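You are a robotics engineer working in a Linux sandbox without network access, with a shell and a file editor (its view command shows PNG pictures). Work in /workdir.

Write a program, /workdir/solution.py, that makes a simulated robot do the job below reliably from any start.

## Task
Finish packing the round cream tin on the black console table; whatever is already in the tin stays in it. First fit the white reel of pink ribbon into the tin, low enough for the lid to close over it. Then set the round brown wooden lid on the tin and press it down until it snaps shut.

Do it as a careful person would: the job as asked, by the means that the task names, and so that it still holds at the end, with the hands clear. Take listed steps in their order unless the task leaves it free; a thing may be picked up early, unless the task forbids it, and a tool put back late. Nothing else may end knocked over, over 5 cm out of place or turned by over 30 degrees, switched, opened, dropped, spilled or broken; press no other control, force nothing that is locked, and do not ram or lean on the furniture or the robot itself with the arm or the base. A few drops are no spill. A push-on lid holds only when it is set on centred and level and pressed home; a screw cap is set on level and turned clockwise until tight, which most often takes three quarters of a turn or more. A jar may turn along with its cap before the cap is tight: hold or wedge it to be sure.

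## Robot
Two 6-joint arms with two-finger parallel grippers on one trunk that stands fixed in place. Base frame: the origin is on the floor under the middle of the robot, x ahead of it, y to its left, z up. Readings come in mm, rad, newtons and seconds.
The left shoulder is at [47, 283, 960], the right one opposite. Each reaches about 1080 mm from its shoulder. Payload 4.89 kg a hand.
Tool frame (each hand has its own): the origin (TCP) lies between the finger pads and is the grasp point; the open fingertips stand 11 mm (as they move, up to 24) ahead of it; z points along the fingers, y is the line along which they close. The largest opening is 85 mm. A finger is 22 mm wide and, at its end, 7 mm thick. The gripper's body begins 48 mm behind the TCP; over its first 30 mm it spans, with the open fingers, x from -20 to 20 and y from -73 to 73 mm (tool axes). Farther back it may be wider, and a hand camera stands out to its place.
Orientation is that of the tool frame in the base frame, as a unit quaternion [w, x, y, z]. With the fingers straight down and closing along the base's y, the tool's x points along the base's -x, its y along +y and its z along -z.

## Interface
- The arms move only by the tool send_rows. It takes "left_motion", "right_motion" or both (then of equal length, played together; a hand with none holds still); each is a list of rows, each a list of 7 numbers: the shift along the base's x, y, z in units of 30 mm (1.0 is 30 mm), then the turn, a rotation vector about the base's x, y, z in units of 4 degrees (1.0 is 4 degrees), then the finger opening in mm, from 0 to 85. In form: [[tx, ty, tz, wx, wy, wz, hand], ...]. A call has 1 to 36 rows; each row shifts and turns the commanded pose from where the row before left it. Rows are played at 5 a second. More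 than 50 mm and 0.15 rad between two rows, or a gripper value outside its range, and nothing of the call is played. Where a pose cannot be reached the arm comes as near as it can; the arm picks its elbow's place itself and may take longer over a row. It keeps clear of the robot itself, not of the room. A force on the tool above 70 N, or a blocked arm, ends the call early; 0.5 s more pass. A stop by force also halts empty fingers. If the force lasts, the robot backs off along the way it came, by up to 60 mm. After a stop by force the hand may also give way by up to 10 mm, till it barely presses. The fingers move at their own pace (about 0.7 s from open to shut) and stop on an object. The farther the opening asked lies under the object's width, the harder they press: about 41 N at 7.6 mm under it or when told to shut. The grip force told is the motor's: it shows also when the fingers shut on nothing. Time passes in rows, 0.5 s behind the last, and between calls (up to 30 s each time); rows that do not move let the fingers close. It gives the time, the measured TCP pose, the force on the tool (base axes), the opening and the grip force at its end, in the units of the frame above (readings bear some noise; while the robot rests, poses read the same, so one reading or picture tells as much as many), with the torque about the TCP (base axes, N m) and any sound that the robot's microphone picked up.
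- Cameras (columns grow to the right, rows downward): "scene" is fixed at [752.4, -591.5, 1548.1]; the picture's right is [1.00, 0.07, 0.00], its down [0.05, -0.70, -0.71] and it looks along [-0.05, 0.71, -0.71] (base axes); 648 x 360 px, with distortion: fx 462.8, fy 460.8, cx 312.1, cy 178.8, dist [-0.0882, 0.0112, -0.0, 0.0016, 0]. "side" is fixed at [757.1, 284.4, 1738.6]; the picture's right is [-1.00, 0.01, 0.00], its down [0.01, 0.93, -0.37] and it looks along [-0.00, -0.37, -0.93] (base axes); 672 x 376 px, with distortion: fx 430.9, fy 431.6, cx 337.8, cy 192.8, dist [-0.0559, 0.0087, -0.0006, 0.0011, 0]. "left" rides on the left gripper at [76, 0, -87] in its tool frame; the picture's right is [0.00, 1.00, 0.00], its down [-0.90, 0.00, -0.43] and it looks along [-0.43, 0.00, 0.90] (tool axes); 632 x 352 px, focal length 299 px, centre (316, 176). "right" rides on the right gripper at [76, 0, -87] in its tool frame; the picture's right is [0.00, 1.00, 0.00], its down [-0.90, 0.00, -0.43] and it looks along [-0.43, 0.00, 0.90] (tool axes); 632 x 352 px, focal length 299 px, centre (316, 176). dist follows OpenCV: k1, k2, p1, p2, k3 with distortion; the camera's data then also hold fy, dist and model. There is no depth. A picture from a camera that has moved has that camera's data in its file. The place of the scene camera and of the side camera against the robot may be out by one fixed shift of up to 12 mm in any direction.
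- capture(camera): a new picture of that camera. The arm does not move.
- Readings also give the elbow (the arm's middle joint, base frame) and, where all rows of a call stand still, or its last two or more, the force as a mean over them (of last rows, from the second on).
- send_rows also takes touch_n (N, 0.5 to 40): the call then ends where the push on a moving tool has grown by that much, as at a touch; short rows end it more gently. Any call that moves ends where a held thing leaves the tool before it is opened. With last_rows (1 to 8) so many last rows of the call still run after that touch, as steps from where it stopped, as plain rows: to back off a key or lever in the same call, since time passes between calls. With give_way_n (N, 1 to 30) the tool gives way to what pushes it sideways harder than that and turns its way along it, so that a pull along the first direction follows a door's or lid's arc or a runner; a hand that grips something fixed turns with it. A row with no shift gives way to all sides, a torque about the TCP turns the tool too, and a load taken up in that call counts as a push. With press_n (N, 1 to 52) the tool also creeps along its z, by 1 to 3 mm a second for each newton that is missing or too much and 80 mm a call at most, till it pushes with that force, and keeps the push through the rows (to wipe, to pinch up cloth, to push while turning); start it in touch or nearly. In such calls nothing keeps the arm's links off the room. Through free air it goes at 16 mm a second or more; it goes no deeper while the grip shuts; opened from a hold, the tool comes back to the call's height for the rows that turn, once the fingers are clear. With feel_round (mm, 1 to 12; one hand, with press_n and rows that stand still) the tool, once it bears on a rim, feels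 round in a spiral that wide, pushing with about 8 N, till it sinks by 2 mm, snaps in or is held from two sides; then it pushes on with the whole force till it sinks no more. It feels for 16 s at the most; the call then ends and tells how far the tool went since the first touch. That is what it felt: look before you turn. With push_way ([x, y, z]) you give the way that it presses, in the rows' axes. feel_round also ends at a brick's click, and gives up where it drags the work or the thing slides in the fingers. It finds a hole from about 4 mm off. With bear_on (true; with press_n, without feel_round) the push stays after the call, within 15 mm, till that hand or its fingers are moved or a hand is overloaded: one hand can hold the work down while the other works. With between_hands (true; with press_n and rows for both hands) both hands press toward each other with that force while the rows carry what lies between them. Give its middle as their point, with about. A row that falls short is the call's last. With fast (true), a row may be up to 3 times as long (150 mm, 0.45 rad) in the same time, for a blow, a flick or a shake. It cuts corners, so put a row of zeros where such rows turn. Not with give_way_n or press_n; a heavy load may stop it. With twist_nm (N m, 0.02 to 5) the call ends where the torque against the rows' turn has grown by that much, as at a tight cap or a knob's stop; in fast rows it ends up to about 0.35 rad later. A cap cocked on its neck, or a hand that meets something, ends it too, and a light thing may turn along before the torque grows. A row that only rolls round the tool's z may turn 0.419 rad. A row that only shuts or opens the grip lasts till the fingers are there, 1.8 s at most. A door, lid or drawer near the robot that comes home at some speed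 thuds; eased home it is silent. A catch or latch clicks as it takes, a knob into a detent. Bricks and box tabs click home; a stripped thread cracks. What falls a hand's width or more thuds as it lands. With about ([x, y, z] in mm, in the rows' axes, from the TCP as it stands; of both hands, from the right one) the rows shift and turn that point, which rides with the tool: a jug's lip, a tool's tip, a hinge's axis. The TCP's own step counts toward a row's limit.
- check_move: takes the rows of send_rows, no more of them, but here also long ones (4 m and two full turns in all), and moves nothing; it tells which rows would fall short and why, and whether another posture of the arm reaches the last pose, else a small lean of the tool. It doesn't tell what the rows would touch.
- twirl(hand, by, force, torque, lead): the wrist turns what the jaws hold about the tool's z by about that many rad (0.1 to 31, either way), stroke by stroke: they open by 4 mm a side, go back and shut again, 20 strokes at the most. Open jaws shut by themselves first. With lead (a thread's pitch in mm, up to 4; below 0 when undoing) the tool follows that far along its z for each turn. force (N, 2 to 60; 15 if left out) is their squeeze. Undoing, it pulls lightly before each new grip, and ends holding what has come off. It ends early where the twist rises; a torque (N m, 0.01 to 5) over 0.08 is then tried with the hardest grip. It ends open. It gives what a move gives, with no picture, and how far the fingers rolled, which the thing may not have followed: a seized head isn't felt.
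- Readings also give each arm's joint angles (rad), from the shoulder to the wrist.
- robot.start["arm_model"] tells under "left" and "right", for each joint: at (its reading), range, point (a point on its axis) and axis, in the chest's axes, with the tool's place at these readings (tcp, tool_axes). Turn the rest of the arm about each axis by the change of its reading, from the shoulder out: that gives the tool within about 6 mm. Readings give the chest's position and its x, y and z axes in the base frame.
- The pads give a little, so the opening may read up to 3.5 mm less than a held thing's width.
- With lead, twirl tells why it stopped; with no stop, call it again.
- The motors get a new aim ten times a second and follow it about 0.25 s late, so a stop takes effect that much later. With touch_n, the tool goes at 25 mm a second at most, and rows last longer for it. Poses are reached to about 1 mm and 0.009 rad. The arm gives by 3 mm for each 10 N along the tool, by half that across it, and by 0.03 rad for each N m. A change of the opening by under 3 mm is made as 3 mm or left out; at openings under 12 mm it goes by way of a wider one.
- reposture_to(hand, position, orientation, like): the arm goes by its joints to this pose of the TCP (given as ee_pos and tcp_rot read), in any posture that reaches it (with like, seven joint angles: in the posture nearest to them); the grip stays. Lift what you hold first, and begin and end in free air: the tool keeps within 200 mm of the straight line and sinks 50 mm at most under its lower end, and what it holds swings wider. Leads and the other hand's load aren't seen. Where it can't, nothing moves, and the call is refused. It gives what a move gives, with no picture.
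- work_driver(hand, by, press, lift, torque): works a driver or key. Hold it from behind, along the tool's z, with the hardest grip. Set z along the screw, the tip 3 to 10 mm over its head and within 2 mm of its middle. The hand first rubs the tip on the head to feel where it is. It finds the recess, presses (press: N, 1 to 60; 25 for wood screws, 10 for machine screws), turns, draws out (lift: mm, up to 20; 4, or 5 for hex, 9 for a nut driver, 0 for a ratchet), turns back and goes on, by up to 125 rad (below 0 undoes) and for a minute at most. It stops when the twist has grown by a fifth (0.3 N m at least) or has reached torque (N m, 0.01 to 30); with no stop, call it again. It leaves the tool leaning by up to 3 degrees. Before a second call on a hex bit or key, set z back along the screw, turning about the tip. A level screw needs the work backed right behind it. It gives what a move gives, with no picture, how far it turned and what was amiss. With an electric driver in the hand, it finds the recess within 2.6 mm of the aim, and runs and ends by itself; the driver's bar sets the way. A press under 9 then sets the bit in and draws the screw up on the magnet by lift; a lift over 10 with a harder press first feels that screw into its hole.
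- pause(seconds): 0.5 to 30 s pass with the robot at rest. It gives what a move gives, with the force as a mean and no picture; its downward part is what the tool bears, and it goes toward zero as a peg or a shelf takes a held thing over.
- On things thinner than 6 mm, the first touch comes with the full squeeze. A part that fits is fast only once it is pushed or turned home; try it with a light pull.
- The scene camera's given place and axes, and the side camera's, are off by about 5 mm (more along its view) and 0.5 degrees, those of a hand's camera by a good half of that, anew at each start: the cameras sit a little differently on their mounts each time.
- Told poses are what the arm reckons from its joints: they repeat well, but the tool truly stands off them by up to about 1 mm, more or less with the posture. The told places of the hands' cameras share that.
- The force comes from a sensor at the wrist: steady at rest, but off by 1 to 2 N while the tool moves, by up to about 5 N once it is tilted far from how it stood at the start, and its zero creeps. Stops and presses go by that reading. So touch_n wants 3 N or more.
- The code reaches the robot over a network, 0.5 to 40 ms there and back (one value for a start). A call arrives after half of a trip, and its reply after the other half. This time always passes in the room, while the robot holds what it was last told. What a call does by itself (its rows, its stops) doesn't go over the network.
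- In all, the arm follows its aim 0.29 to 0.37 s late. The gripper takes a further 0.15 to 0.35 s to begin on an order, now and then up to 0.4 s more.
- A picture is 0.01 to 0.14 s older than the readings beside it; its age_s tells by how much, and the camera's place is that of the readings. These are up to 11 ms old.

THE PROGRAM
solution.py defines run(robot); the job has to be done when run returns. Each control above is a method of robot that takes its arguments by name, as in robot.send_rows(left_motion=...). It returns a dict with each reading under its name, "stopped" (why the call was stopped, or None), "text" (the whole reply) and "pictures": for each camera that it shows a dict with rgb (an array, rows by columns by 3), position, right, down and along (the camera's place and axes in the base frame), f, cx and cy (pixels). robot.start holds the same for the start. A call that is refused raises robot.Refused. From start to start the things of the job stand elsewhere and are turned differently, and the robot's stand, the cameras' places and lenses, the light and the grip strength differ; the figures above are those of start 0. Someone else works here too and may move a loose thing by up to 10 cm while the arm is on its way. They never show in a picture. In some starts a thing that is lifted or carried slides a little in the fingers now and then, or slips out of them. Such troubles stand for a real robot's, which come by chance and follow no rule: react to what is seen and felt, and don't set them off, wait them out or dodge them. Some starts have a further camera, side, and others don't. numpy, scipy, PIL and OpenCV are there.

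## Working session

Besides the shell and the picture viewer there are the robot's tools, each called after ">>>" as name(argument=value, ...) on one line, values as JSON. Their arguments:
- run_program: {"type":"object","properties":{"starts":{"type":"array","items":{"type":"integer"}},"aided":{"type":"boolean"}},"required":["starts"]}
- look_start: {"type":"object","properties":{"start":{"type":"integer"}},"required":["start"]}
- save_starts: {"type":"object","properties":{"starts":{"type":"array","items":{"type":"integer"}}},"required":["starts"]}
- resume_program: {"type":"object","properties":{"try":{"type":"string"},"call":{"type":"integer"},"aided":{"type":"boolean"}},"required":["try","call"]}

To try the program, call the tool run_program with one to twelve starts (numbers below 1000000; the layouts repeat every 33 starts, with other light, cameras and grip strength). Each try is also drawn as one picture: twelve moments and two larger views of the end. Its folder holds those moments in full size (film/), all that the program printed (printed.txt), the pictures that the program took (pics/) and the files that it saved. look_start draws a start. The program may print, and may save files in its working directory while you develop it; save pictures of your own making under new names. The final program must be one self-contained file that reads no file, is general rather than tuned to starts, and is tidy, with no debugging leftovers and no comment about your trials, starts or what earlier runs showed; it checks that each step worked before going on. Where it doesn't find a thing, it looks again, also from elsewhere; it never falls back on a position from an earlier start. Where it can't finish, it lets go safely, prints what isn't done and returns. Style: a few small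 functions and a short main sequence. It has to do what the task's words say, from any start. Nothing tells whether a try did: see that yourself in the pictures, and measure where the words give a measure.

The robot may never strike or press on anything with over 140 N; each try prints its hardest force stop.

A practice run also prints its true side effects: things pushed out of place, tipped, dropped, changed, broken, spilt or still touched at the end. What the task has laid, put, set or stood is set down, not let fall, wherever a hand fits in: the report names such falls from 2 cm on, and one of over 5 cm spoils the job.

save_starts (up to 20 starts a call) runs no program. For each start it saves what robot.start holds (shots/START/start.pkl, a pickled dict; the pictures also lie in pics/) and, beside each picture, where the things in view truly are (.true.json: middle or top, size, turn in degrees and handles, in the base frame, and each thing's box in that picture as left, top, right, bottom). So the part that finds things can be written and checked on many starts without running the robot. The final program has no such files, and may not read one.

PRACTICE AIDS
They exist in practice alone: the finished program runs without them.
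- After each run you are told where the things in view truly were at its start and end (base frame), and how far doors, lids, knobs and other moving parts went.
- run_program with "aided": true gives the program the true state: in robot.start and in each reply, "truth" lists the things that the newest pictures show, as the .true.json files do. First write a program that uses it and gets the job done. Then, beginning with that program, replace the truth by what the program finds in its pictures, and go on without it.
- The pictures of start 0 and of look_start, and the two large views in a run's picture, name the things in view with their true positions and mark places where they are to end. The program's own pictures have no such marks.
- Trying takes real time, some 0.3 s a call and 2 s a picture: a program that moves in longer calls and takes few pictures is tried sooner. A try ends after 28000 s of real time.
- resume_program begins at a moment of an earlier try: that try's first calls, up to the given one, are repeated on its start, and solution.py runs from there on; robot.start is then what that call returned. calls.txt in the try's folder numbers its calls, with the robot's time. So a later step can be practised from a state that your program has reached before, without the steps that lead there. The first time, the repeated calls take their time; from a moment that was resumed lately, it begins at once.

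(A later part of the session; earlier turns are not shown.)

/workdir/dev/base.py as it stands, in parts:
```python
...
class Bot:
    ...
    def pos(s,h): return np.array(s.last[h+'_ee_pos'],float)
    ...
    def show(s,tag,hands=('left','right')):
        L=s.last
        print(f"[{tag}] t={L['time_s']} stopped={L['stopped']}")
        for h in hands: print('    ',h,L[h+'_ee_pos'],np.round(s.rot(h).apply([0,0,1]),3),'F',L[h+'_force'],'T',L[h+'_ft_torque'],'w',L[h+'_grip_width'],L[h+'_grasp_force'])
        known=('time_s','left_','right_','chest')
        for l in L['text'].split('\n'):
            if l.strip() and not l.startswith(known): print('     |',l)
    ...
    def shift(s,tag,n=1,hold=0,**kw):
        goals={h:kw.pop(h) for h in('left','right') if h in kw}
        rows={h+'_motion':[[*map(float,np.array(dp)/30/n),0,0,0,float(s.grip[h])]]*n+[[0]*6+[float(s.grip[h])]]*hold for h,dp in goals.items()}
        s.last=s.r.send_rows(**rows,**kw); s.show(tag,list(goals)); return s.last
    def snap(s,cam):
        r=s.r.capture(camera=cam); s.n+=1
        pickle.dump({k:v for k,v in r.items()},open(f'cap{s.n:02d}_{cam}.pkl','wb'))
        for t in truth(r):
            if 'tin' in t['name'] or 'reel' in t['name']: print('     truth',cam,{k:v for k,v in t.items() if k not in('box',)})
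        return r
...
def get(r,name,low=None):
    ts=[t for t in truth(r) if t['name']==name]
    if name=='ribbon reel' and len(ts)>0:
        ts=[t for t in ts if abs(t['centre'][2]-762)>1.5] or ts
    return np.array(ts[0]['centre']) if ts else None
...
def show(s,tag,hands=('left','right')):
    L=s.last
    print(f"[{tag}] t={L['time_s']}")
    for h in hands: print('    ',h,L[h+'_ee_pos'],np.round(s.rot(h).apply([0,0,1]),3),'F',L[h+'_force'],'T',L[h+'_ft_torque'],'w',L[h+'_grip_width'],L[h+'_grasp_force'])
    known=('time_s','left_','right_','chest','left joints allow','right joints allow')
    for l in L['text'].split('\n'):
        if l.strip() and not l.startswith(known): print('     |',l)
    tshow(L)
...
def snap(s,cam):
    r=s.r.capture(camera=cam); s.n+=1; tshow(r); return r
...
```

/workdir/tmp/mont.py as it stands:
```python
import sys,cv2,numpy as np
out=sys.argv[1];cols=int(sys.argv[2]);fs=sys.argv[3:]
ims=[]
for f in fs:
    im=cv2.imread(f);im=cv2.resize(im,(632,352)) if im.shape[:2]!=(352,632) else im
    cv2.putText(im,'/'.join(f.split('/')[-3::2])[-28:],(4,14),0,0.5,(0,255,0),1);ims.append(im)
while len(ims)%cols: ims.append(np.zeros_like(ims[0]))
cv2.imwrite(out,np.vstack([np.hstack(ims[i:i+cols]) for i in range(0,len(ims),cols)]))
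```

```bash
cd /workdir; R=runs/004_start3; cut -c1-170 $R/printed.txt | head -150; ls $R/pics/*.png; tail -3 $R/calls.txt;  python3 tmp/mont.py tmp/m.png 3 $(ls $R/pics/*.png | tail -12)
```

```text
[over] t=3.3
     left [846.9, 47.6, 900.1] [-0.002  0.002 -1.   ] F [0.1, -0.1, 0.5] T [-0.01, -0.01, -0.02] w 85.0 0.0
        T: [('reel', [811.0, 231.0, 758.0], 0, 76.0), (' tin', [847.0, 47.0, 790.0], 0, -65.0), ('reel', [847.0, 47.0, 762.0], 0, -65.0), (' lid', [880.0, -220.0, 757.0],
        T: [('reel', [811.0, 231.0, 758.0], 0, 76.0), (' tin', [847.0, 47.0, 790.0], 0, -65.0), ('reel', [847.0, 47.0, 762.0], 0, -65.0), (' lid', [880.0, -220.0, 757.0],
[pre] t=5.0
     left [847.2, 47.4, 851.5] [ 0.  0. -1.] F [-0.8, -0.6, 1.0] T [0.06, -0.16, 0.02] w 85.0 0.1
        T: [('reel', [811.0, 231.0, 758.0], 0, 76.0), (' tin', [847.0, 47.0, 790.0], 0, -65.0), ('reel', [847.0, 47.0, 762.0], 0, -65.0), (' lid', [880.0, -220.0, 757.0],
[in85] t=6.4
     left [847.7, 47.2, 845.3] [ 0.     0.002 -1.   ] F [-0.1, 0.2, 1.3] T [-0.01, -0.03, -0.01] w 85.0 0.0
     | stopped in row 4 (left hand): the force on the tool changed by as much as was asked; the commanded pose now lies on the row's line, as far along as the tool got
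        T: [('reel', [811.0, 231.0, 758.0], 0, 76.0), (' tin', [847.0, 47.0, 790.0], 0, -65.0), ('reel', [847.0, 47.0, 762.0], 0, -65.0), (' lid', [880.0, -220.0, 757.0],
[up] t=7.8
     left [847.6, 47.0, 880.6] [ 0.  0. -1.] F [0.2, 0.0, -0.2] T [0.0, 0.02, 0.01] w 85.0 0.1
        T: [('reel', [811.0, 231.0, 758.0], 0, 76.0), (' tin', [847.0, 47.0, 790.0], 0, -65.0), ('reel', [847.0, 47.0, 762.0], 0, -65.0), (' lid', [880.0, -220.0, 757.0],
[pre] t=9.3
     left [846.9, 46.7, 852.5] [ 0.  0. -1.] F [-0.5, -0.5, 0.0] T [0.06, -0.1, 0.01] w 82.3 0.1
        T: [('reel', [811.0, 231.0, 758.0], 0, 76.0), (' tin', [847.0, 47.0, 790.0], 0, -65.0), ('reel', [847.0, 47.0, 762.0], 0, -65.0), (' lid', [880.0, -220.0, 757.0],
[in82] t=10.8
     left [846.9, 46.5, 845.1] [ 0.  0. -1.] F [0.0, -0.4, 0.7] T [0.06, -0.01, -0.01] w 82.3 0.1
     | stopped in row 5 (left hand): the force on the tool changed by as much as was asked; the commanded pose now lies on the row's line, as far along as the tool got
        T: [('reel', [811.0, 231.0, 758.0], 0, 76.0), (' tin', [847.0, 47.0, 790.0], 0, -65.0), ('reel', [847.0, 47.0, 762.0], 0, -65.0), (' lid', [880.0, -220.0, 757.0],
[up] t=12.3
     left [846.8, 46.5, 879.9] [ 0.  0. -1.] F [-0.3, -0.5, -0.5] T [0.06, -0.06, -0.01] w 82.3 0.0
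        T: [('reel', [811.0, 231.0, 758.0], 0, 76.0), (' tin', [847.0, 47.0, 790.0], 0, -65.0), ('reel', [847.0, 47.0, 762.0], 0, -65.0), (' lid', [880.0, -220.0, 757.0],
[pre] t=13.7
     left [847.2, 47.2, 852.3] [ 0.  0. -1.] F [-0.3, 0.2, 0.7] T [-0.05, -0.06, 0.01] w 79.2 0.0
        T: [('reel', [811.0, 231.0, 758.0], 0, 76.0), (' tin', [847.0, 47.0, 790.0], 0, -65.0), ('reel', [847.0, 47.0, 762.0], 0, -65.0), (' lid', [880.0, -220.0, 757.0],
[in79] t=15.4
     left [846.6, 46.9, 842.0] [ 0.     0.002 -1.   ] F [0.5, -0.9, 1.2] T [0.13, 0.07, -0.01] w 79.6 0.1
     | stopped in row 6 (left hand): the force on the tool changed by as much as was asked; the commanded pose now lies on the row's line, as far along as the tool got
        T: [('reel', [811.0, 231.0, 758.0], 0, 76.0), (' tin', [847.0, 47.0, 790.0], 0, -65.0), ('reel', [847.0, 47.0, 762.0], 0, -65.0), (' lid', [880.0, -220.0, 757.0],
[up] t=16.8
     left [846.9, 47.2, 877.1] [ 0.  0. -1.] F [0.0, -0.5, -0.3] T [0.04, -0.05, -0.02] w 79.2 0.0
        T: [('reel', [811.0, 231.0, 758.0], 0, 76.0), (' tin', [847.0, 47.0, 790.0], 0, -65.0), ('reel', [847.0, 47.0, 762.0], 0, -65.0), (' lid', [880.0, -220.0, 757.0],
[pre] t=18.3
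     left [846.9, 47.3, 851.7] [ 0.  0. -1.] F [-0.2, -0.2, 0.6] T [0.03, -0.05, 0.0] w 76.4 0.0
        T: [('reel', [811.0, 231.0, 758.0], 0, 76.0), (' tin', [847.0, 47.0, 790.0], 0, -65.0), ('reel', [847.0, 47.0, 762.0], 0, -65.0), (' lid', [880.0, -220.0, 757.0],
[in76] t=19.9
     left [846.7, 47.3, 842.9] [ 0.     0.002 -1.   ] F [0.0, -0.7, 1.3] T [0.11, -0.06, -0.01] w 76.4 0.3
     | stopped in row 5 (left hand): the force on the tool changed by as much as was asked; the commanded pose now lies on the row's line, as far along as the tool got
        T: [('reel', [811.0, 231.0, 758.0], 0, 76.0), (' tin', [847.0, 47.0, 790.0], 0, -65.0), ('reel', [847.0, 47.0, 762.0], 0, -65.0), (' lid', [880.0, -220.0, 757.0],
[up] t=21.4
     left [847.3, 46.7, 878.2] [ 0.  0. -1.] F [-0.3, -0.3, -0.4] T [0.01, -0.08, -0.02] w 76.4 0.0
        T: [('reel', [811.0, 231.0, 758.0], 0, 76.0), (' tin', [847.0, 47.0, 790.0], 0, -65.0), ('reel', [847.0, 47.0, 762.0], 0, -65.0), (' lid', [880.0, -220.0, 757.0],
[up] t=22.9
     left [847.2, 46.8, 899.6] [ 0.  0. -1.] F [-0.4, -0.2, -0.4] T [0.02, -0.09, 0.02] w 85.0 0.1
        T: [('reel', [811.0, 231.0, 758.0], 0, 76.0), (' tin', [847.0, 47.0, 790.0], 0, -65.0), ('reel', [847.0, 47.0, 762.0], 0, -65.0), (' lid', [880.0, -220.0, 757.0],
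[over] t=24.7
     left [811.0, 231.4, 900.8] [ 0.002 -0.002 -1.   ] F [-0.1, -0.2, 0.4] T [0.04, -0.07, 0.01] w 85.0 0.0
        T: [('reel', [811.0, 231.0, 758.0], 0, 76.0), (' tin', [847.0, 47.0, 790.0], 0, -65.0), ('reel', [847.0, 47.0, 762.0], 0, -65.0), (' lid', [880.0, -220.0, 757.0],
[pre] t=26.0
     left [811.1, 231.2, 809.4] [-0.002 -0.    -1.   ] F [-0.6, -0.5, 0.7] T [0.06, -0.12, 0.02] w 85.0 0.1
        T: [('reel', [800.0, 275.0, 758.0], 0, 76.0), (' tin', [847.0, 47.0, 790.0], 0, -65.0), ('reel', [847.0, 47.0, 762.0], 0, -65.0), (' lid', [880.0, -220.0, 757.0],
        T: [('reel', [800.0, 276.0, 758.0], 0, 76.0), (' tin', [847.0, 47.0, 790.0], 0, -65.0), ('reel', [847.0, 47.0, 762.0], 0, -65.0), (' lid', [880.0, -220.0, 757.0],
[pre] t=27.1
     left [799.9, 276.2, 810.2] [-0.    -0.002 -1.   ] F [-0.3, -0.3, 0.3] T [0.05, -0.07, -0.03] w 85.0 0.0
        T: [('reel', [793.0, 301.0, 758.0], 0, 76.0), (' tin', [847.0, 47.0, 790.0], 0, -65.0), ('reel', [847.0, 47.0, 762.0], 0, -65.0), (' lid', [880.0, -220.0, 757.0],
        T: [('reel', [793.0, 301.0, 758.0], 0, 76.0), (' tin', [847.0, 47.0, 790.0], 0, -65.0), ('reel', [847.0, 47.0, 762.0], 0, -65.0), (' lid', [880.0, -220.0, 757.0],
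[pre] t=27.9
     left [792.8, 300.6, 809.9] [ 0.  0. -1.] F [0.2, -0.4, 0.2] T [0.05, -0.02, -0.03] w 85.0 0.1
        T: [('reel', [793.0, 301.0, 758.0], 0, 76.0), (' tin', [847.0, 47.0, 790.0], 0, -65.0), ('reel', [847.0, 47.0, 762.0], 0, -65.0), (' lid', [880.0, -220.0, 757.0],
        T: [('reel', [793.0, 301.0, 758.0], 0, 76.0), (' tin', [847.0, 47.0, 790.0], 0, -65.0), ('reel', [847.0, 47.0, 762.0], 0, -65.0), (' lid', [880.0, -220.0, 757.0],
[down] t=30.0
     left [793.1, 301.0, 776.7] [ 0.  0. -1.] F [-0.8, -0.1, 0.1] T [0.03, -0.14, 0.0] w 85.0 0.1
        T: [('reel', [793.0, 301.0, 758.0], 0, 76.0), (' tin', [847.0, 47.0, 790.0], 0, -65.0), ('reel', [847.0, 47.0, 762.0], 0, -65.0), (' lid', [880.0, -220.0, 757.0],
[grip] t=32.1
     left [793.1, 301.0, 776.7] [ 0.     0.002 -1.   ] F [-0.9, -0.3, 0.2] T [0.07, -0.18, 0.01] w 74.5 16.0
        T: [('reel', [793.0, 302.0, 758.0], 0, 75.0), (' tin', [847.0, 47.0, 790.0], 0, -65.0), ('reel', [847.0, 47.0, 762.0], 0, -65.0), (' lid', [880.0, -220.0, 757.0],
[up] t=34.2
     left [792.4, 301.5, 885.1] [ 0.  0. -1.] F [-0.8, 0.1, -0.5] T [-0.05, -0.14, 0.0] w 74.5 15.9
        T: [('reel', [793.0, 302.0, 866.0], 0, 75.0), (' tin', [847.0, 47.0, 790.0], 0, -65.0), ('reel', [847.0, 47.0, 762.0], 0, -65.0), (' lid', [880.0, -220.0, 757.0],
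[overtin] t=37.0
     left [847.2, 47.1, 885.3] [ 0.006  0.    -1.   ] F [0.1, 0.1, -0.6] T [-0.02, -0.01, 0.0] w 74.5 15.8
        T: [('reel', [848.0, 48.0, 867.0], 0, 76.0), (' tin', [847.0, 47.0, 790.0], 0, -65.0), ('reel', [847.0, 47.0, 762.0], 0, -65.0), (' lid', [880.0, -220.0, 757.0], 
        T: [('reel', [848.0, 48.0, 867.0], 0, 76.0), (' tin', [847.0, 47.0, 790.0], 0, -65.0), ('reel', [847.0, 47.0, 762.0], 0, -65.0), (' lid', [880.0, -220.0, 757.0], 
[in] t=40.3
     left [847.5, 47.1, 842.6] [-0.002  0.004 -1.   ] F [-0.3, -0.3, 0.3] T [-0.02, -0.12, 0.01] w 74.5 15.8
     | stopped in row 14 (left hand): the force on the tool changed by as much as was asked; the commanded pose now lies on the row's line, as far along as the tool got
        T: [('reel', [848.0, 48.0, 824.0], 0, 75.0), (' tin', [847.0, 47.0, 790.0], 0, -65.0), ('reel', [847.0, 47.0, 762.0], 0, -65.0), (' lid', [880.0, -220.0, 757.0], 
[up] t=41.8
     left [847.5, 46.9, 844.5] [-0.002  0.004 -1.   ] F [-0.5, -0.1, 0.1] T [0.03, -0.1, 0.0] w 74.5 15.7
        T: [('reel', [848.0, 48.0, 826.0], 0, 75.0), (' tin', [847.0, 47.0, 790.0], 0, -65.0), ('reel', [847.0, 47.0, 762.0], 0, -65.0), (' lid', [880.0, -220.0, 757.0], 
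[open] t=43.0
     left [847.5, 46.8, 844.6] [-0.002  0.004 -1.   ] F [-0.2, -0.6, 0.4] T [0.1, -0.03, 0.02] w 80.7 0.0
        T: [('reel', [848.0, 48.0, 788.0], 0, 72.0), (' tin', [847.0, 47.0, 790.0], 0, -65.0), ('reel', [847.0, 47.0, 762.0], 0, -65.0), (' lid', [880.0, -220.0, 757.0], 
[out] t=45.5
     left [847.0, 47.5, 924.5] [-0.002  0.004 -1.   ] F [0.2, 0.0, -0.1] T [-0.02, 0.02, 0.01] w 80.7 0.1
        T: [('reel', [848.0, 48.0, 788.0], 0, 72.0), (' tin', [847.0, 47.0, 790.0], 0, -65.0), ('reel', [847.0, 47.0, 762.0], 0, -65.0), (' lid', [880.0, -220.0, 757.0], 
        T: [('reel', [848.0, 48.0, 788.0], 0, 72.0), (' tin', [847.0, 47.0, 790.0], 0, -65.0), ('reel', [847.0, 47.0, 762.0], 0, -65.0), (' lid', [880.0, -220.0, 757.0], 
[back] t=48.0
     left [781.0, 60.4, 949.8] [-0.002 -0.004 -1.   ] F [-0.1, -0.6, 0.6] T [0.09, -0.02, -0.02] w 85.0 0.1
     right [879.5, -219.4, 900.5] [-0.004  0.    -1.   ] F [-0.4, 0.0, -0.5] T [0.02, -0.06, -0.01] w 85.0 0.1
        T: [('reel', [848.0, 48.0, 788.0], 0, 72.0), (' tin', [847.0, 47.0, 790.0], 0, -65.0), (' lid', [880.0, -220.0, 757.0], 0, 0.0), ('reel', [847.0, 47.0, 762.0], 0,
        T: [('reel', [848.0, 48.0, 788.0], 0, 72.0), (' tin', [847.0, 47.0, 790.0], 0, -65.0), (' lid', [880.0, -220.0, 757.0], 0, 0.0), ('reel', [847.0, 47.0, 762.0], 0,
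[hover] t=51.0
     left [853.6, -160.4, 900.6] [ 0.266 -0.505 -0.821] F [-1.0, 0.6, 2.3] T [0.09, -0.09, 0.04] w 85.0 0.1
     right [854.5, -280.8, 900.5] [ 0.274  0.511 -0.815] F [-0.8, 0.8, -1.4] T [0.03, -0.16, -0.08] w 85.0 0.0
        T: [('reel', [848.0, 48.0, 788.0], 0, 72.0), (' tin', [847.0, 47.0, 790.0], 0, -65.0), (' lid', [880.0, -220.0, 757.0], 0, 0.0), ('reel', [847.0, 47.0, 762.0], 0,
        T: [('reel', [848.0, 48.0, 788.0], 0, 72.0), (' tin', [847.0, 47.0, 790.0], 0, -65.0), (' lid', [880.0, -220.0, 757.0], 0, 0.0), ('reel', [847.0, 47.0, 762.0], 0,
        T: [('reel', [848.0, 48.0, 788.0], 0, 72.0), (' tin', [847.0, 47.0, 790.0], 0, -65.0), (' lid', [880.0, -220.0, 757.0], 0, 0.0), ('reel', [847.0, 47.0, 762.0], 0,
        T: [('reel', [848.0, 48.0, 788.0], 0, 72.0), (' tin', [847.0, 47.0, 790.0], 0, -65.0), (' lid', [880.0, -220.0, 757.0], 0, 0.0), ('reel', [847.0, 47.0, 762.0], 0,
[pre] t=53.4
     left [855.1, -159.2, 793.4] [ 0.271 -0.508 -0.818] F [-0.5, 0.3, 1.9] T [0.11, -0.05, 0.03] w 85.0 0.0
     right [854.9, -279.4, 793.2] [ 0.272  0.504 -0.82 ] F [-0.9, 0.5, -1.3] T [0.07, -0.18, -0.06] w 85.0 0.0
        T: [('reel', [848.0, 48.0, 788.0], 0, 72.0), (' tin', [847.0, 47.0, 790.0], 0, -65.0), (' lid', [880.0, -220.0, 757.0], 0, 0.0), ('reel', [847.0, 47.0, 762.0], 0,
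[low] t=55.4
     left [854.3, -160.1, 763.2] [ 0.271 -0.508 -0.818] F [-0.7, 0.7, 2.1] T [0.08, -0.06, 0.01] w 85.0 0.1
     right [853.7, -280.3, 763.1] [ 0.265  0.506 -0.821] F [-0.8, 0.9, -1.0] T [0.0, -0.14, -0.06] w 85.0 0.0
        T: [('reel', [848.0, 48.0, 788.0], 0, 72.0), (' tin', [847.0, 47.0, 790.0], 0, -65.0), (' lid', [880.0, -220.0, 757.0], 0, 0.0), ('reel', [847.0, 47.0, 762.0], 0,
        T: [('reel', [848.0, 48.0, 788.0], 0, 72.0), (' tin', [847.0, 47.0, 790.0], 0, -65.0), (' lid', [880.0, -220.0, 757.0], 0, 0.0), ('reel', [847.0, 47.0, 762.0], 0,
        T: [('reel', [848.0, 48.0, 788.0], 0, 72.0), (' tin', [847.0, 47.0, 790.0], 0, -65.0), (' lid', [880.0, -220.0, 757.0], 0, 0.0), ('reel', [847.0, 47.0, 762.0], 0,
        T: [('reel', [848.0, 48.0, 788.0], 0, 72.0), (' tin', [847.0, 47.0, 790.0], 0, -65.0), (' lid', [880.0, -220.0, 757.0], 0, 0.0), ('reel', [847.0, 47.0, 762.0], 0,
[near] t=57.6
     left [854.1, -169.5, 763.2] [ 0.272 -0.506 -0.818] F [-0.7, 0.1, 1.6] T [0.1, -0.07, 0.03] w 85.0 0.1
     right [854.1, -270.1, 763.2] [ 0.27   0.503 -0.821] F [-0.9, 0.6, -1.6] T [0.07, -0.2, -0.07] w 85.0 0.0
        T: [('reel', [848.0, 48.0, 788.0], 0, 72.0), (' tin', [847.0, 47.0, 790.0], 0, -65.0), (' lid', [880.0, -220.0, 757.0], 0, 0.0), ('reel', [847.0, 47.0, 762.0], 0,
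[squeeze] t=59.0
     left [854.5, -170.8, 763.1] [ 0.272 -0.506 -0.818] F [-0.7, 0.1, 1.6] T [0.11, -0.07, 0.03] w 85.0 0.0
     right [854.3, -269.1, 763.1] [ 0.268  0.504 -0.821] F [-0.6, 0.6, -1.4] T [0.04, -0.15, -0.04] w 85.0 0.1
        T: [('reel', [848.0, 48.0, 788.0], 0, 72.0), (' tin', [847.0, 47.0, 790.0], 0, -65.0), (' lid', [880.0, -220.0, 757.0], 0, 0.0), ('reel', [847.0, 47.0, 762.0], 0,
[squeeze] t=60.5
     left [854.1, -172.4, 763.0] [ 0.272 -0.506 -0.818] F [-1.1, 0.5, 1.9] T [0.13, -0.09, 0.09] w 85.0 0.0
     right [854.0, -267.1, 763.2] [ 0.27   0.503 -0.821] F [-0.6, -0.1, -1.5] T [0.09, -0.2, -0.06] w 85.0 0.5
        T: [('reel', [848.0, 48.0, 788.0], 0, 72.0), (' tin', [847.0, 47.0, 790.0], 0, -65.0), (' lid', [880.0, -219.0, 757.0], 0, 0.0), ('reel', [847.0, 47.0, 762.0], 0,
[squeeze] t=62.0
     left [854.5, -173.1, 763.2] [ 0.271 -0.505 -0.82 ] F [-2.2, 3.2, 1.9] T [0.08, -0.13, 0.09] w 85.4 0.0
     right [854.2, -266.8, 763.4] [ 0.272  0.502 -0.821] F [0.0, -2.4, -1.7] T [0.08, -0.19, -0.19] w 85.0 0.1
        T: [('reel', [848.0, 48.0, 788.0], 0, 72.0), (' tin', [847.0, 47.0, 790.0], 0, -65.0), (' lid', [880.0, -220.0, 758.0], 0, 0.0), ('reel', [847.0, 47.0, 762.0], 0,
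        T: [('reel', [848.0, 48.0, 788.0], 0, 72.0), (' tin', [847.0, 47.0, 790.0], 0, -65.0), (' lid', [880.0, -220.0, 758.0], 0, 0.0), ('reel', [847.0, 47.0, 762.0], 0,
runs/004_start3/pics/000_left.png
runs/004_start3/pics/000_right.png
runs/004_start3/pics/000_scene.png
runs/004_start3/pics/000_side.png
runs/004_start3/pics/002_left.png
runs/004_start3/pics/022_left.png
runs/004_start3/pics/024_left.png
runs/004_start3/pics/027_left.png
runs/004_start3/pics/033_left.png
runs/004_start3/pics/040_left.png
runs/004_start3/pics/042_right.png
runs/004_start3/pics/045_left.png
runs/004_start3/pics/046_right.png
runs/004_start3/pics/047_side.png
runs/004_start3/pics/050_left.png
runs/004_start3/pics/051_right.png
runs/004_start3/pics/052_scene.png
runs/004_start3/pics/058_left.png
46 60.5 s send_rows
47 62.0 s send_rows
48 62.0 s capture
```

View /workdir/tmp/m.png

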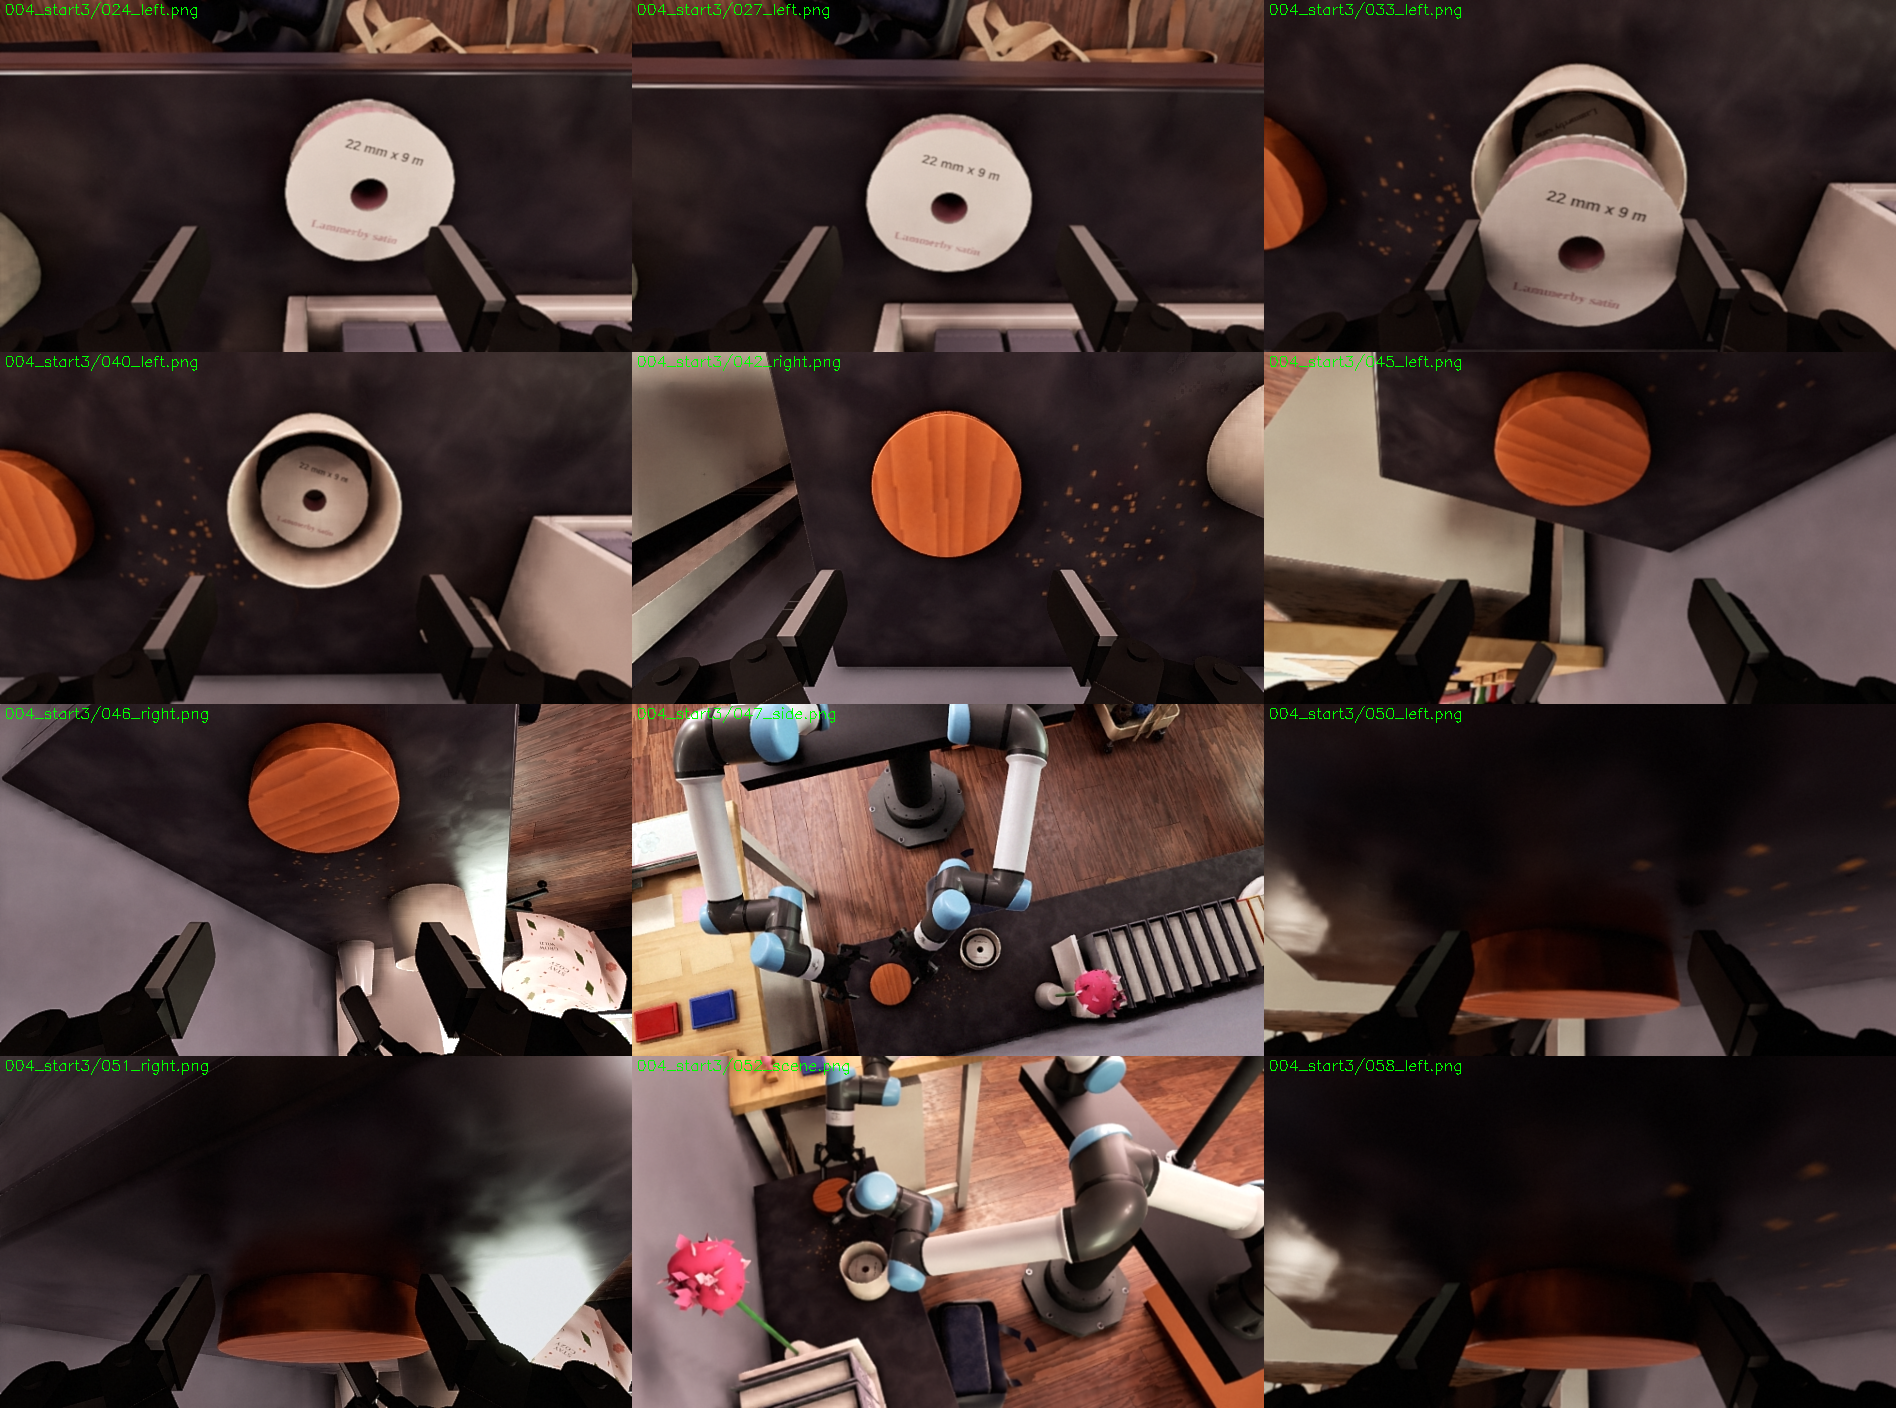

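```bash
cd /workdir; cat > dev/e3.py <<'E'
def run(robot):
    b=Bot(robot); b.grip={'left':85,'right':85}
    b.show('start')
    mid=lambda: (b.pos('left')+b.pos('right'))/2
    def both(tag,d,n,hold=0,**kw):
        b.shift(tag,n=n,hold=hold,left=d,right=d,between_hands=True,press_n=10,about=list(map(float,mid()-b.pos('right'))),**kw)
    both('squeeze',[0,0,0],5)
    both('lift',[0,0,15],3,hold=2)
    both('lift',[0,0,90],8,hold=2)
    b.snap('left')
    d=get(b.last,'round tin lid'); d=np.array([847,47,d[2]])-d
    both('carry',d,16,hold=2)
    b.snap('left');b.snap('right');b.snap('scene')
    d=get(b.last,'round tin lid'); d=np.array([847,47,851])-d
    both('adj',d,4,hold=2)
    b.snap('left');b.snap('right')
    for k in range(8):
        both('down',[0,0,-3],2,hold=2)
    b.snap('left');b.snap('right');b.snap('scene')
E
cat dev/base.py dev/e3.py > solution.py
```

```text
(no output)
```

>>> resume_program(try="004_start3", call=48, aided=true)

```text
start 3: the program crashed; ended at 72 s after 9 calls; force stops 0; side effects: none; picture: runs/005_start3/film.png
truly, at the start (base frame, mm): ribbon reel middle [811.0, 231.0, 758.0], turned 76.0 degrees; round tin middle [847.0, 47.0, 790.0], turned -65.0 degrees; round tin lid middle [880.0, -220.0, 757.0], turned 0.0 degrees; kraft gift tag middle [705.0, -660.0, 881.0], turned -86.0 degrees; card blank middle [555.0, -660.0, 880.0], turned -93.0 degrees
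truly, at the end (base frame, mm): ribbon reel middle [848.0, 48.0, 788.0], turned 72.0 degrees; round tin middle [847.0, 47.0, 790.0], turned -65.0 degrees; ribbon reel middle [847.0, 47.0, 762.0], turned -65.0 degrees; round tin lid middle [873.0, -130.0, 757.0], turned -1.0 degrees; paper flower vase middle [1020.0, 210.0, 996.0], turned 0.0 degrees; ring binder middle [990.0, 315.0, 887.0], turned -90.0 degrees; ring binder middle [990.0, 362.0, 887.0], turned -90.0 degrees; ring binder middle [990.0, 410.0, 887.0], turned -90.0 degrees; ring binder middle [990.0, 457.0, 887.0], turned -90.0 degrees; binder rack middle [990.0, 514.0, 855.0], turned -90.0 degrees
truly, parts that move: near console drawer slides from 0 (shut) to 240 (open) mm: 0 at the start, 0 to 0 on the way, 0 at the end
.6, 0.7] T [0.1, -0.1, 0.09] w 86.2 0.4
     right [854.6, -266.6, 868.3] [ 0.27   0.506 -0.819] F [1.6, -8.8, -1.6] T [0.05, -0.2, -0.43] w 86.2 0.8
        T: [('reel', [848.0, 48.0, 788.0], 0, 72.0), (' tin', [847.0, 47.0, 790.0], 0, -65.0), (' lid', [880.0, -220.0, 862.0], 0, 0.0), ('reel', [847.0, 47.0, 762.0], 0, -65.0)]
        T: [('reel', [848.0, 48.0, 788.0], 0, 72.0), (' tin', [847.0, 47.0, 790.0], 0, -65.0), (' lid', [880.0, -220.0, 862.0], 0, 0.0), ('reel', [847.0, 47.0, 762.0], 0, -65.0)]
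[carry] t=72.3
     left [821.0, 77.1, 868.9] [ 0.271 -0.505 -0.82 ] F [-1.0, 4.2, 3.2] T [0.08, -0.13, -0.08] w 85.4 0.0
     right [821.0, 18.8, 867.6] [ 0.265  0.509 -0.819] F [-1.3, -4.4, -3.6] T [0.12, -0.27, 0.08] w 85.0 0.1
        T: [('reel', [848.0, 48.0, 788.0], 0, 72.0), (' tin', [847.0, 47.0, 790.0], 0, -65.0), ('reel', [847.0, 47.0, 762.0], 0, -65.0), (' lid', [873.0, -130.0, 757.0], 0, -1.0)]
        T: [('reel', [848.0, 48.0, 788.0], 0, 72.0), (' tin', [847.0, 47.0, 790.0], 0, -65.0), ('reel', [847.0, 47.0, 762.0], 0, -65.0), (' lid', [873.0, -130.0, 757.0], 0, -1.0)]
        T: [('reel', [848.0, 48.0, 788.0], 0, 72.0), (' tin', [847.0, 47.0, 790.0], 0, -65.0), ('reel', [847.0, 47.0, 762.0], 0, -65.0), (' lid', [873.0, -130.0, 757.0], 0, -1.0)]
        T: [('reel', [848.0, 48.0, 788.0], 0, 72.0), (' tin', [847.0, 47.0, 790.0], 0, -65.0), ('reel', [847.0, 47.0, 762.0], 0, -65.0), (' lid', [873.0, -130.0, 757.0], 0, -1.0)]
Traceback (most recent call last):
  File "solution.py", line 79, in run
    both('adj',d,4,hold=2)
    ~~~~^^^^^^^^^^^^^^^^^^
  File "solution.py", line 70, in both
    b.shift(tag,n=n,hold=hold,left=d,right=d,between_hands=True,press_n=10,about=list(map(float,mid()-b.pos('right'))),**kw)
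    ~~~~~~~^^^^^^^^^^^^^^^^^^^^^^^^^^^^^^^^^^^^^^^^^^^^^^^^^^^^^^^^^^^^^^^^^^^^^^^^^^^^^^^^^^^^^^^^^^^^^^^^^^^^^^^^^^^^^^^^^
  File "solution.py", line 34, in shift
    s.last=s.r.send_rows(**rows,**kw); s.show(tag,list(goals)); return s.last
           ~~~~~~~~~~~~~^^^^^^^^^^^^^
Refused: row 1 steps farther than a row can; nothing moved
```

```bash
cd /workdir; R=runs/005_start3; cut -c1-220 $R/printed.txt | head -40; cat $R/calls.txt | tail -12;  python3 tmp/mont.py tmp/m.png 2 $(ls $R/pics/*.png | tail -4)
```

```text
[start] t=62.0
     left [854.5, -173.1, 763.1] [ 0.271 -0.505 -0.82 ] F [-1.9, 2.9, 1.8] T [0.1, -0.1, 0.09] w 85.4 0.0
     right [854.4, -266.7, 763.5] [ 0.272  0.502 -0.821] F [0.1, -2.3, -1.7] T [0.06, -0.18, -0.18] w 85.0 0.0
     | taken
        T: [('reel', [848.0, 48.0, 788.0], 0, 72.0), (' tin', [847.0, 47.0, 790.0], 0, -65.0), (' lid', [880.0, -220.0, 758.0], 0, 0.0), ('reel', [847.0, 47.0, 762.0], 0, -65.0)]
[squeeze] t=63.7
     left [854.7, -173.7, 763.3] [ 0.273 -0.5   -0.822] F [-2.8, 9.0, 2.1] T [0.09, -0.08, 0.11] w 86.2 0.2
     right [854.8, -266.2, 763.6] [ 0.273  0.505 -0.819] F [0.4, -8.3, -2.2] T [0.07, -0.27, -0.34] w 86.2 0.5
        T: [('reel', [848.0, 48.0, 788.0], 0, 72.0), (' tin', [847.0, 47.0, 790.0], 0, -65.0), (' lid', [880.0, -220.0, 758.0], 0, 0.0), ('reel', [847.0, 47.0, 762.0], 0, -65.0)]
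[lift] t=65.3
     left [854.9, -173.8, 778.0] [ 0.273 -0.5   -0.822] F [-2.8, 10.8, 1.9] T [0.12, -0.08, 0.11] w 86.2 0.3
     right [855.2, -266.3, 778.7] [ 0.271  0.504 -0.82 ] F [0.9, -10.2, -2.4] T [0.06, -0.22, -0.34] w 86.2 0.1
        T: [('reel', [848.0, 48.0, 788.0], 0, 72.0), (' tin', [847.0, 47.0, 790.0], 0, -65.0), (' lid', [881.0, -220.0, 773.0], 0, 0.0), ('reel', [847.0, 47.0, 762.0], 0, -65.0)]
[lift] t=68.0
     left [854.6, -174.3, 867.6] [ 0.273 -0.5   -0.822] F [-3.5, 9.6, 0.7] T [0.1, -0.1, 0.09] w 86.2 0.4
     right [854.6, -266.6, 868.3] [ 0.27   0.506 -0.819] F [1.6, -8.8, -1.6] T [0.05, -0.2, -0.43] w 86.2 0.8
        T: [('reel', [848.0, 48.0, 788.0], 0, 72.0), (' tin', [847.0, 47.0, 790.0], 0, -65.0), (' lid', [880.0, -220.0, 862.0], 0, 0.0), ('reel', [847.0, 47.0, 762.0], 0, -65.0)]
        T: [('reel', [848.0, 48.0, 788.0], 0, 72.0), (' tin', [847.0, 47.0, 790.0], 0, -65.0), (' lid', [880.0, -220.0, 862.0], 0, 0.0), ('reel', [847.0, 47.0, 762.0], 0, -65.0)]
[carry] t=72.3
     left [821.0, 77.1, 868.9] [ 0.271 -0.505 -0.82 ] F [-1.0, 4.2, 3.2] T [0.08, -0.13, -0.08] w 85.4 0.0
     right [821.0, 18.8, 867.6] [ 0.265  0.509 -0.819] F [-1.3, -4.4, -3.6] T [0.12, -0.27, 0.08] w 85.0 0.1
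        T: [('reel', [848.0, 48.0, 788.0], 0, 72.0), (' tin', [847.0, 47.0, 790.0], 0, -65.0), ('reel', [847.0, 47.0, 762.0], 0, -65.0), (' lid', [873.0, -130.0, 757.0], 0, -1.0)]
        T: [('reel', [848.0, 48.0, 788.0], 0, 72.0), (' tin', [847.0, 47.0, 790.0], 0, -65.0), ('reel', [847.0, 47.0, 762.0], 0, -65.0), (' lid', [873.0, -130.0, 757.0], 0, -1.0)]
        T: [('reel', [848.0, 48.0, 788.0], 0, 72.0), (' tin', [847.0, 47.0, 790.0], 0, -65.0), ('reel', [847.0, 47.0, 762.0], 0, -65.0), (' lid', [873.0, -130.0, 757.0], 0, -1.0)]
        T: [('reel', [848.0, 48.0, 788.0], 0, 72.0), (' tin', [847.0, 47.0, 790.0], 0, -65.0), ('reel', [847.0, 47.0, 762.0], 0, -65.0), (' lid', [873.0, -130.0, 757.0], 0, -1.0)]
Traceback (most recent call last):
  File "solution.py", line 79, in run
    both('adj',d,4,hold=2)
    ~~~~^^^^^^^^^^^^^^^^^^
  File "solution.py", line 70, in both
    b.shift(tag,n=n,hold=hold,left=d,right=d,between_hands=True,press_n=10,about=list(map(float,mid()-b.pos('right'))),**kw)
    ~~~~~~~^^^^^^^^^^^^^^^^^^^^^^^^^^^^^^^^^^^^^^^^^^^^^^^^^^^^^^^^^^^^^^^^^^^^^^^^^^^^^^^^^^^^^^^^^^^^^^^^^^^^^^^^^^^^^^^^^
  File "solution.py", line 34, in shift
    s.last=s.r.send_rows(**rows,**kw); s.show(tag,list(goals)); return s.last
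           ~~~~~~~~~~~~~^^^^^^^^^^^^^
45 59.0 s send_rows
46 60.5 s send_rows
47 62.0 s send_rows
48 62.0 s capture
49 63.7 s send_rows
50 65.3 s send_rows
51 68.0 s send_rows
52 68.0 s capture
53 72.3 s send_rows
54 72.3 s capture
55 72.3 s capture
56 72.4 s capture
```

View /workdir/tmp/m.png

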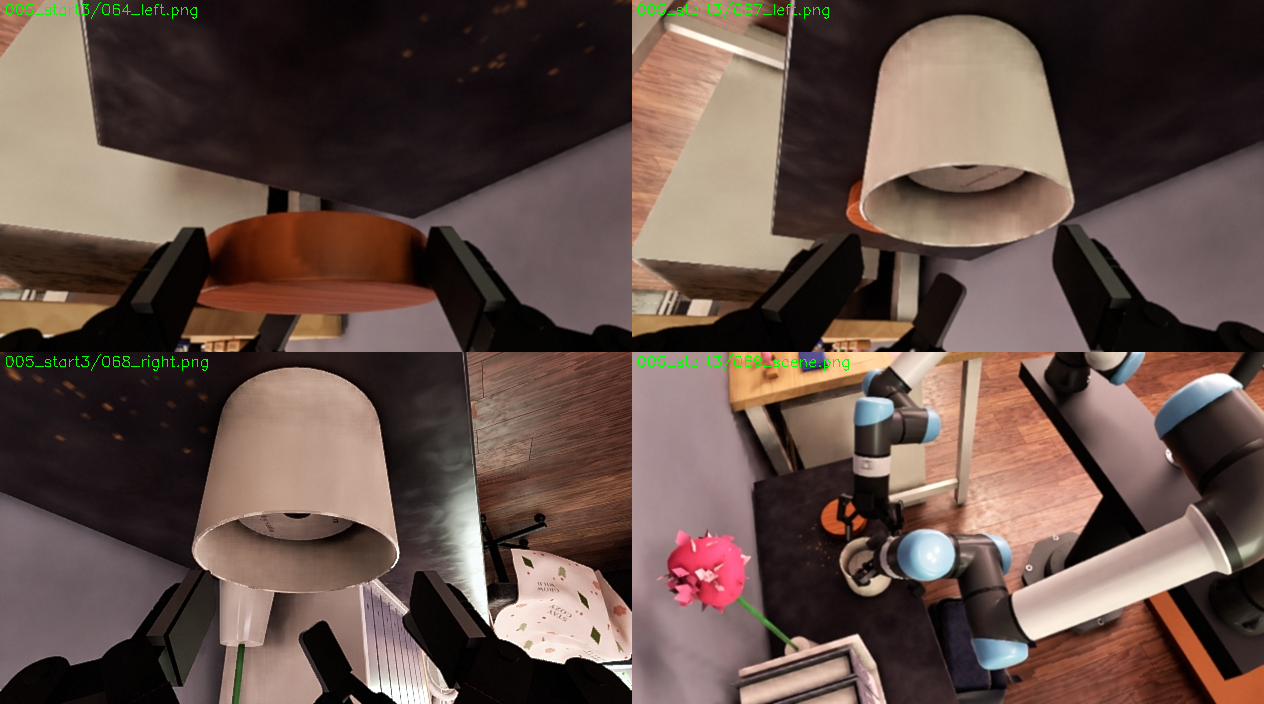

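```bash
cd /workdir; cat > dev/e3.py <<'E'
def run(robot):
    b=Bot(robot); b.grip={'left':85,'right':85}
    b.show('start')
    mid=lambda: (b.pos('left')+b.pos('right'))/2
    def both(tag,d,n,hold=0,**kw):
        b.shift(tag,n=n,hold=hold,left=d,right=d,between_hands=True,press_n=20,about=list(map(float,mid()-b.pos('right'))),**kw)
    both('squeeze',[0,0,0],5)
    both('lift',[0,0,105],10,hold=2)
    d=get(b.last,'round tin lid'); d=np.array([847,47,d[2]])-d
    for k in range(6):
        both('carry',d/6,5)
        if get(b.last,'round tin lid')[2]<800: return
    d=get(b.last,'round tin lid'); d=np.array([847,47,851])-d
    both('adj',d,4,hold=2)
    b.snap('left');b.snap('right')
    for k in range(8):
        both('down',[0,0,-3],2,hold=2)
    b.snap('left');b.snap('right');b.snap('scene')
E
cat dev/base.py dev/e3.py > solution.py
```

```text
(no output)
```

>>> resume_program(try="004_start3", call=48, aided=true)

```text
start 3: the program ran to its end; ended at 90 s after 22 calls; force stops 0; side effects: round tin lid is still touched; picture: runs/006_start3/film.png
truly, at the start (base frame, mm): ribbon reel middle [811.0, 231.0, 758.0], turned 76.0 degrees; round tin middle [847.0, 47.0, 790.0], turned -65.0 degrees; round tin lid middle [880.0, -220.0, 757.0], turned 0.0 degrees; kraft gift tag middle [705.0, -660.0, 881.0], turned -86.0 degrees; card blank middle [555.0, -660.0, 880.0], turned -93.0 degrees
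truly, at the end (base frame, mm): ribbon reel middle [848.0, 48.0, 788.0], turned 72.0 degrees; round tin middle [847.0, 47.0, 790.0], turned -65.0 degrees; round tin lid middle [847.0, 47.0, 827.0], turned 0.0 degrees; ribbon reel middle [847.0, 47.0, 762.0], turned -65.0 degrees; paper flower vase middle [1020.0, 210.0, 996.0], turned 0.0 degrees; ring binder middle [990.0, 315.0, 887.0], turned -90.0 degrees; ring binder middle [990.0, 362.0, 887.0], turned -90.0 degrees; ring binder middle [990.0, 410.0, 887.0], turned -90.0 degrees; ring binder middle [990.0, 457.0, 887.0], turned -90.0 degrees; binder rack middle [990.0, 514.0, 855.0], turned -90.0 degrees; ring binder middle [990.0, 505.0, 887.0], turned -90.0 degrees
[-0.9, 21.4, 2.0] T [0.18, -0.05, 0.19] w 86.6 0.1
     right [822.3, 1.3, 844.7] [ 0.272  0.5   -0.822] F [-0.8, -20.1, -1.8] T [-0.01, -0.19, -0.26] w 86.6 0.5
        T: [('reel', [848.0, 48.0, 788.0], 0, 72.0), (' tin', [847.0, 47.0, 790.0], 0, -65.0), (' lid', [848.0, 48.0, 839.0], 0, 0.0), ('reel', [847.0, 47.0, 762.0], 0, -65.0)]
[down] t=85.9
     left [822.5, 92.3, 841.9] [ 0.275 -0.499 -0.822] F [-1.8, 21.4, 1.9] T [0.2, -0.11, 0.23] w 86.6 0.3
     right [822.1, 0.8, 842.2] [ 0.272  0.5   -0.822] F [-0.5, -20.5, -1.3] T [-0.03, -0.18, -0.29] w 86.6 0.9
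        T: [('reel', [848.0, 48.0, 788.0], 0, 72.0), (' tin', [847.0, 47.0, 790.0], 0, -65.0), (' lid', [847.0, 47.0, 836.0], 0, 0.0), ('reel', [847.0, 47.0, 762.0], 0, -65.0)]
[down] t=87.3
     left [822.7, 92.5, 838.6] [ 0.276 -0.498 -0.822] F [-2.2, 20.2, 1.2] T [0.29, -0.18, 0.25] w 86.6 0.2
     right [822.4, 0.8, 839.0] [ 0.27   0.501 -0.822] F [-0.5, -19.9, -1.1] T [0.09, -0.2, -0.31] w 86.6 1.3
        T: [('reel', [848.0, 48.0, 788.0], 0, 72.0), (' tin', [847.0, 47.0, 790.0], 0, -65.0), (' lid', [848.0, 47.0, 833.0], 0, 0.0), ('reel', [847.0, 47.0, 762.0], 0, -65.0)]
[down] t=88.8
     left [822.7, 92.3, 836.2] [ 0.276 -0.498 -0.822] F [-2.4, 19.9, 1.5] T [0.27, -0.15, 0.22] w 86.6 0.7
     right [822.4, 0.7, 836.3] [ 0.27   0.501 -0.822] F [0.4, -19.2, -0.8] T [0.01, -0.14, -0.34] w 86.6 0.5
        T: [('reel', [848.0, 48.0, 788.0], 0, 72.0), (' tin', [847.0, 47.0, 790.0], 0, -65.0), (' lid', [848.0, 47.0, 830.0], 0, 0.0), ('reel', [847.0, 47.0, 762.0], 0, -65.0)]
[down] t=90.2
     left [822.3, 92.8, 833.1] [ 0.276 -0.498 -0.822] F [-1.0, 20.5, 1.3] T [0.19, -0.14, 0.22] w 86.6 0.8
     right [821.8, 1.1, 833.3] [ 0.27   0.501 -0.822] F [-1.2, -19.6, -0.7] T [0.02, -0.16, -0.29] w 86.6 0.7
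        T: [('reel', [848.0, 48.0, 788.0], 0, 72.0), (' tin', [847.0, 47.0, 790.0], 0, -65.0), (' lid', [847.0, 47.0, 827.0], 0, 0.0), ('reel', [847.0, 47.0, 762.0], 0, -65.0)]
        T: [('reel', [848.0, 48.0, 788.0], 0, 72.0), (' tin', [847.0, 47.0, 790.0], 0, -65.0), (' lid', [847.0, 47.0, 827.0], 0, 0.0), ('reel', [847.0, 47.0, 762.0], 0, -65.0)]
        T: [('reel', [848.0, 48.0, 788.0], 0, 72.0), (' tin', [847.0, 47.0, 790.0], 0, -65.0), (' lid', [847.0, 47.0, 827.0], 0, 0.0), ('reel', [847.0, 47.0, 762.0], 0, -65.0)]
        T: [('reel', [848.0, 48.0, 788.0], 0, 72.0), (' tin', [847.0, 47.0, 790.0], 0, -65.0), (' lid', [847.0, 47.0, 827.0], 0, 0.0), ('reel', [847.0, 47.0, 762.0], 0, -65.0)]
```

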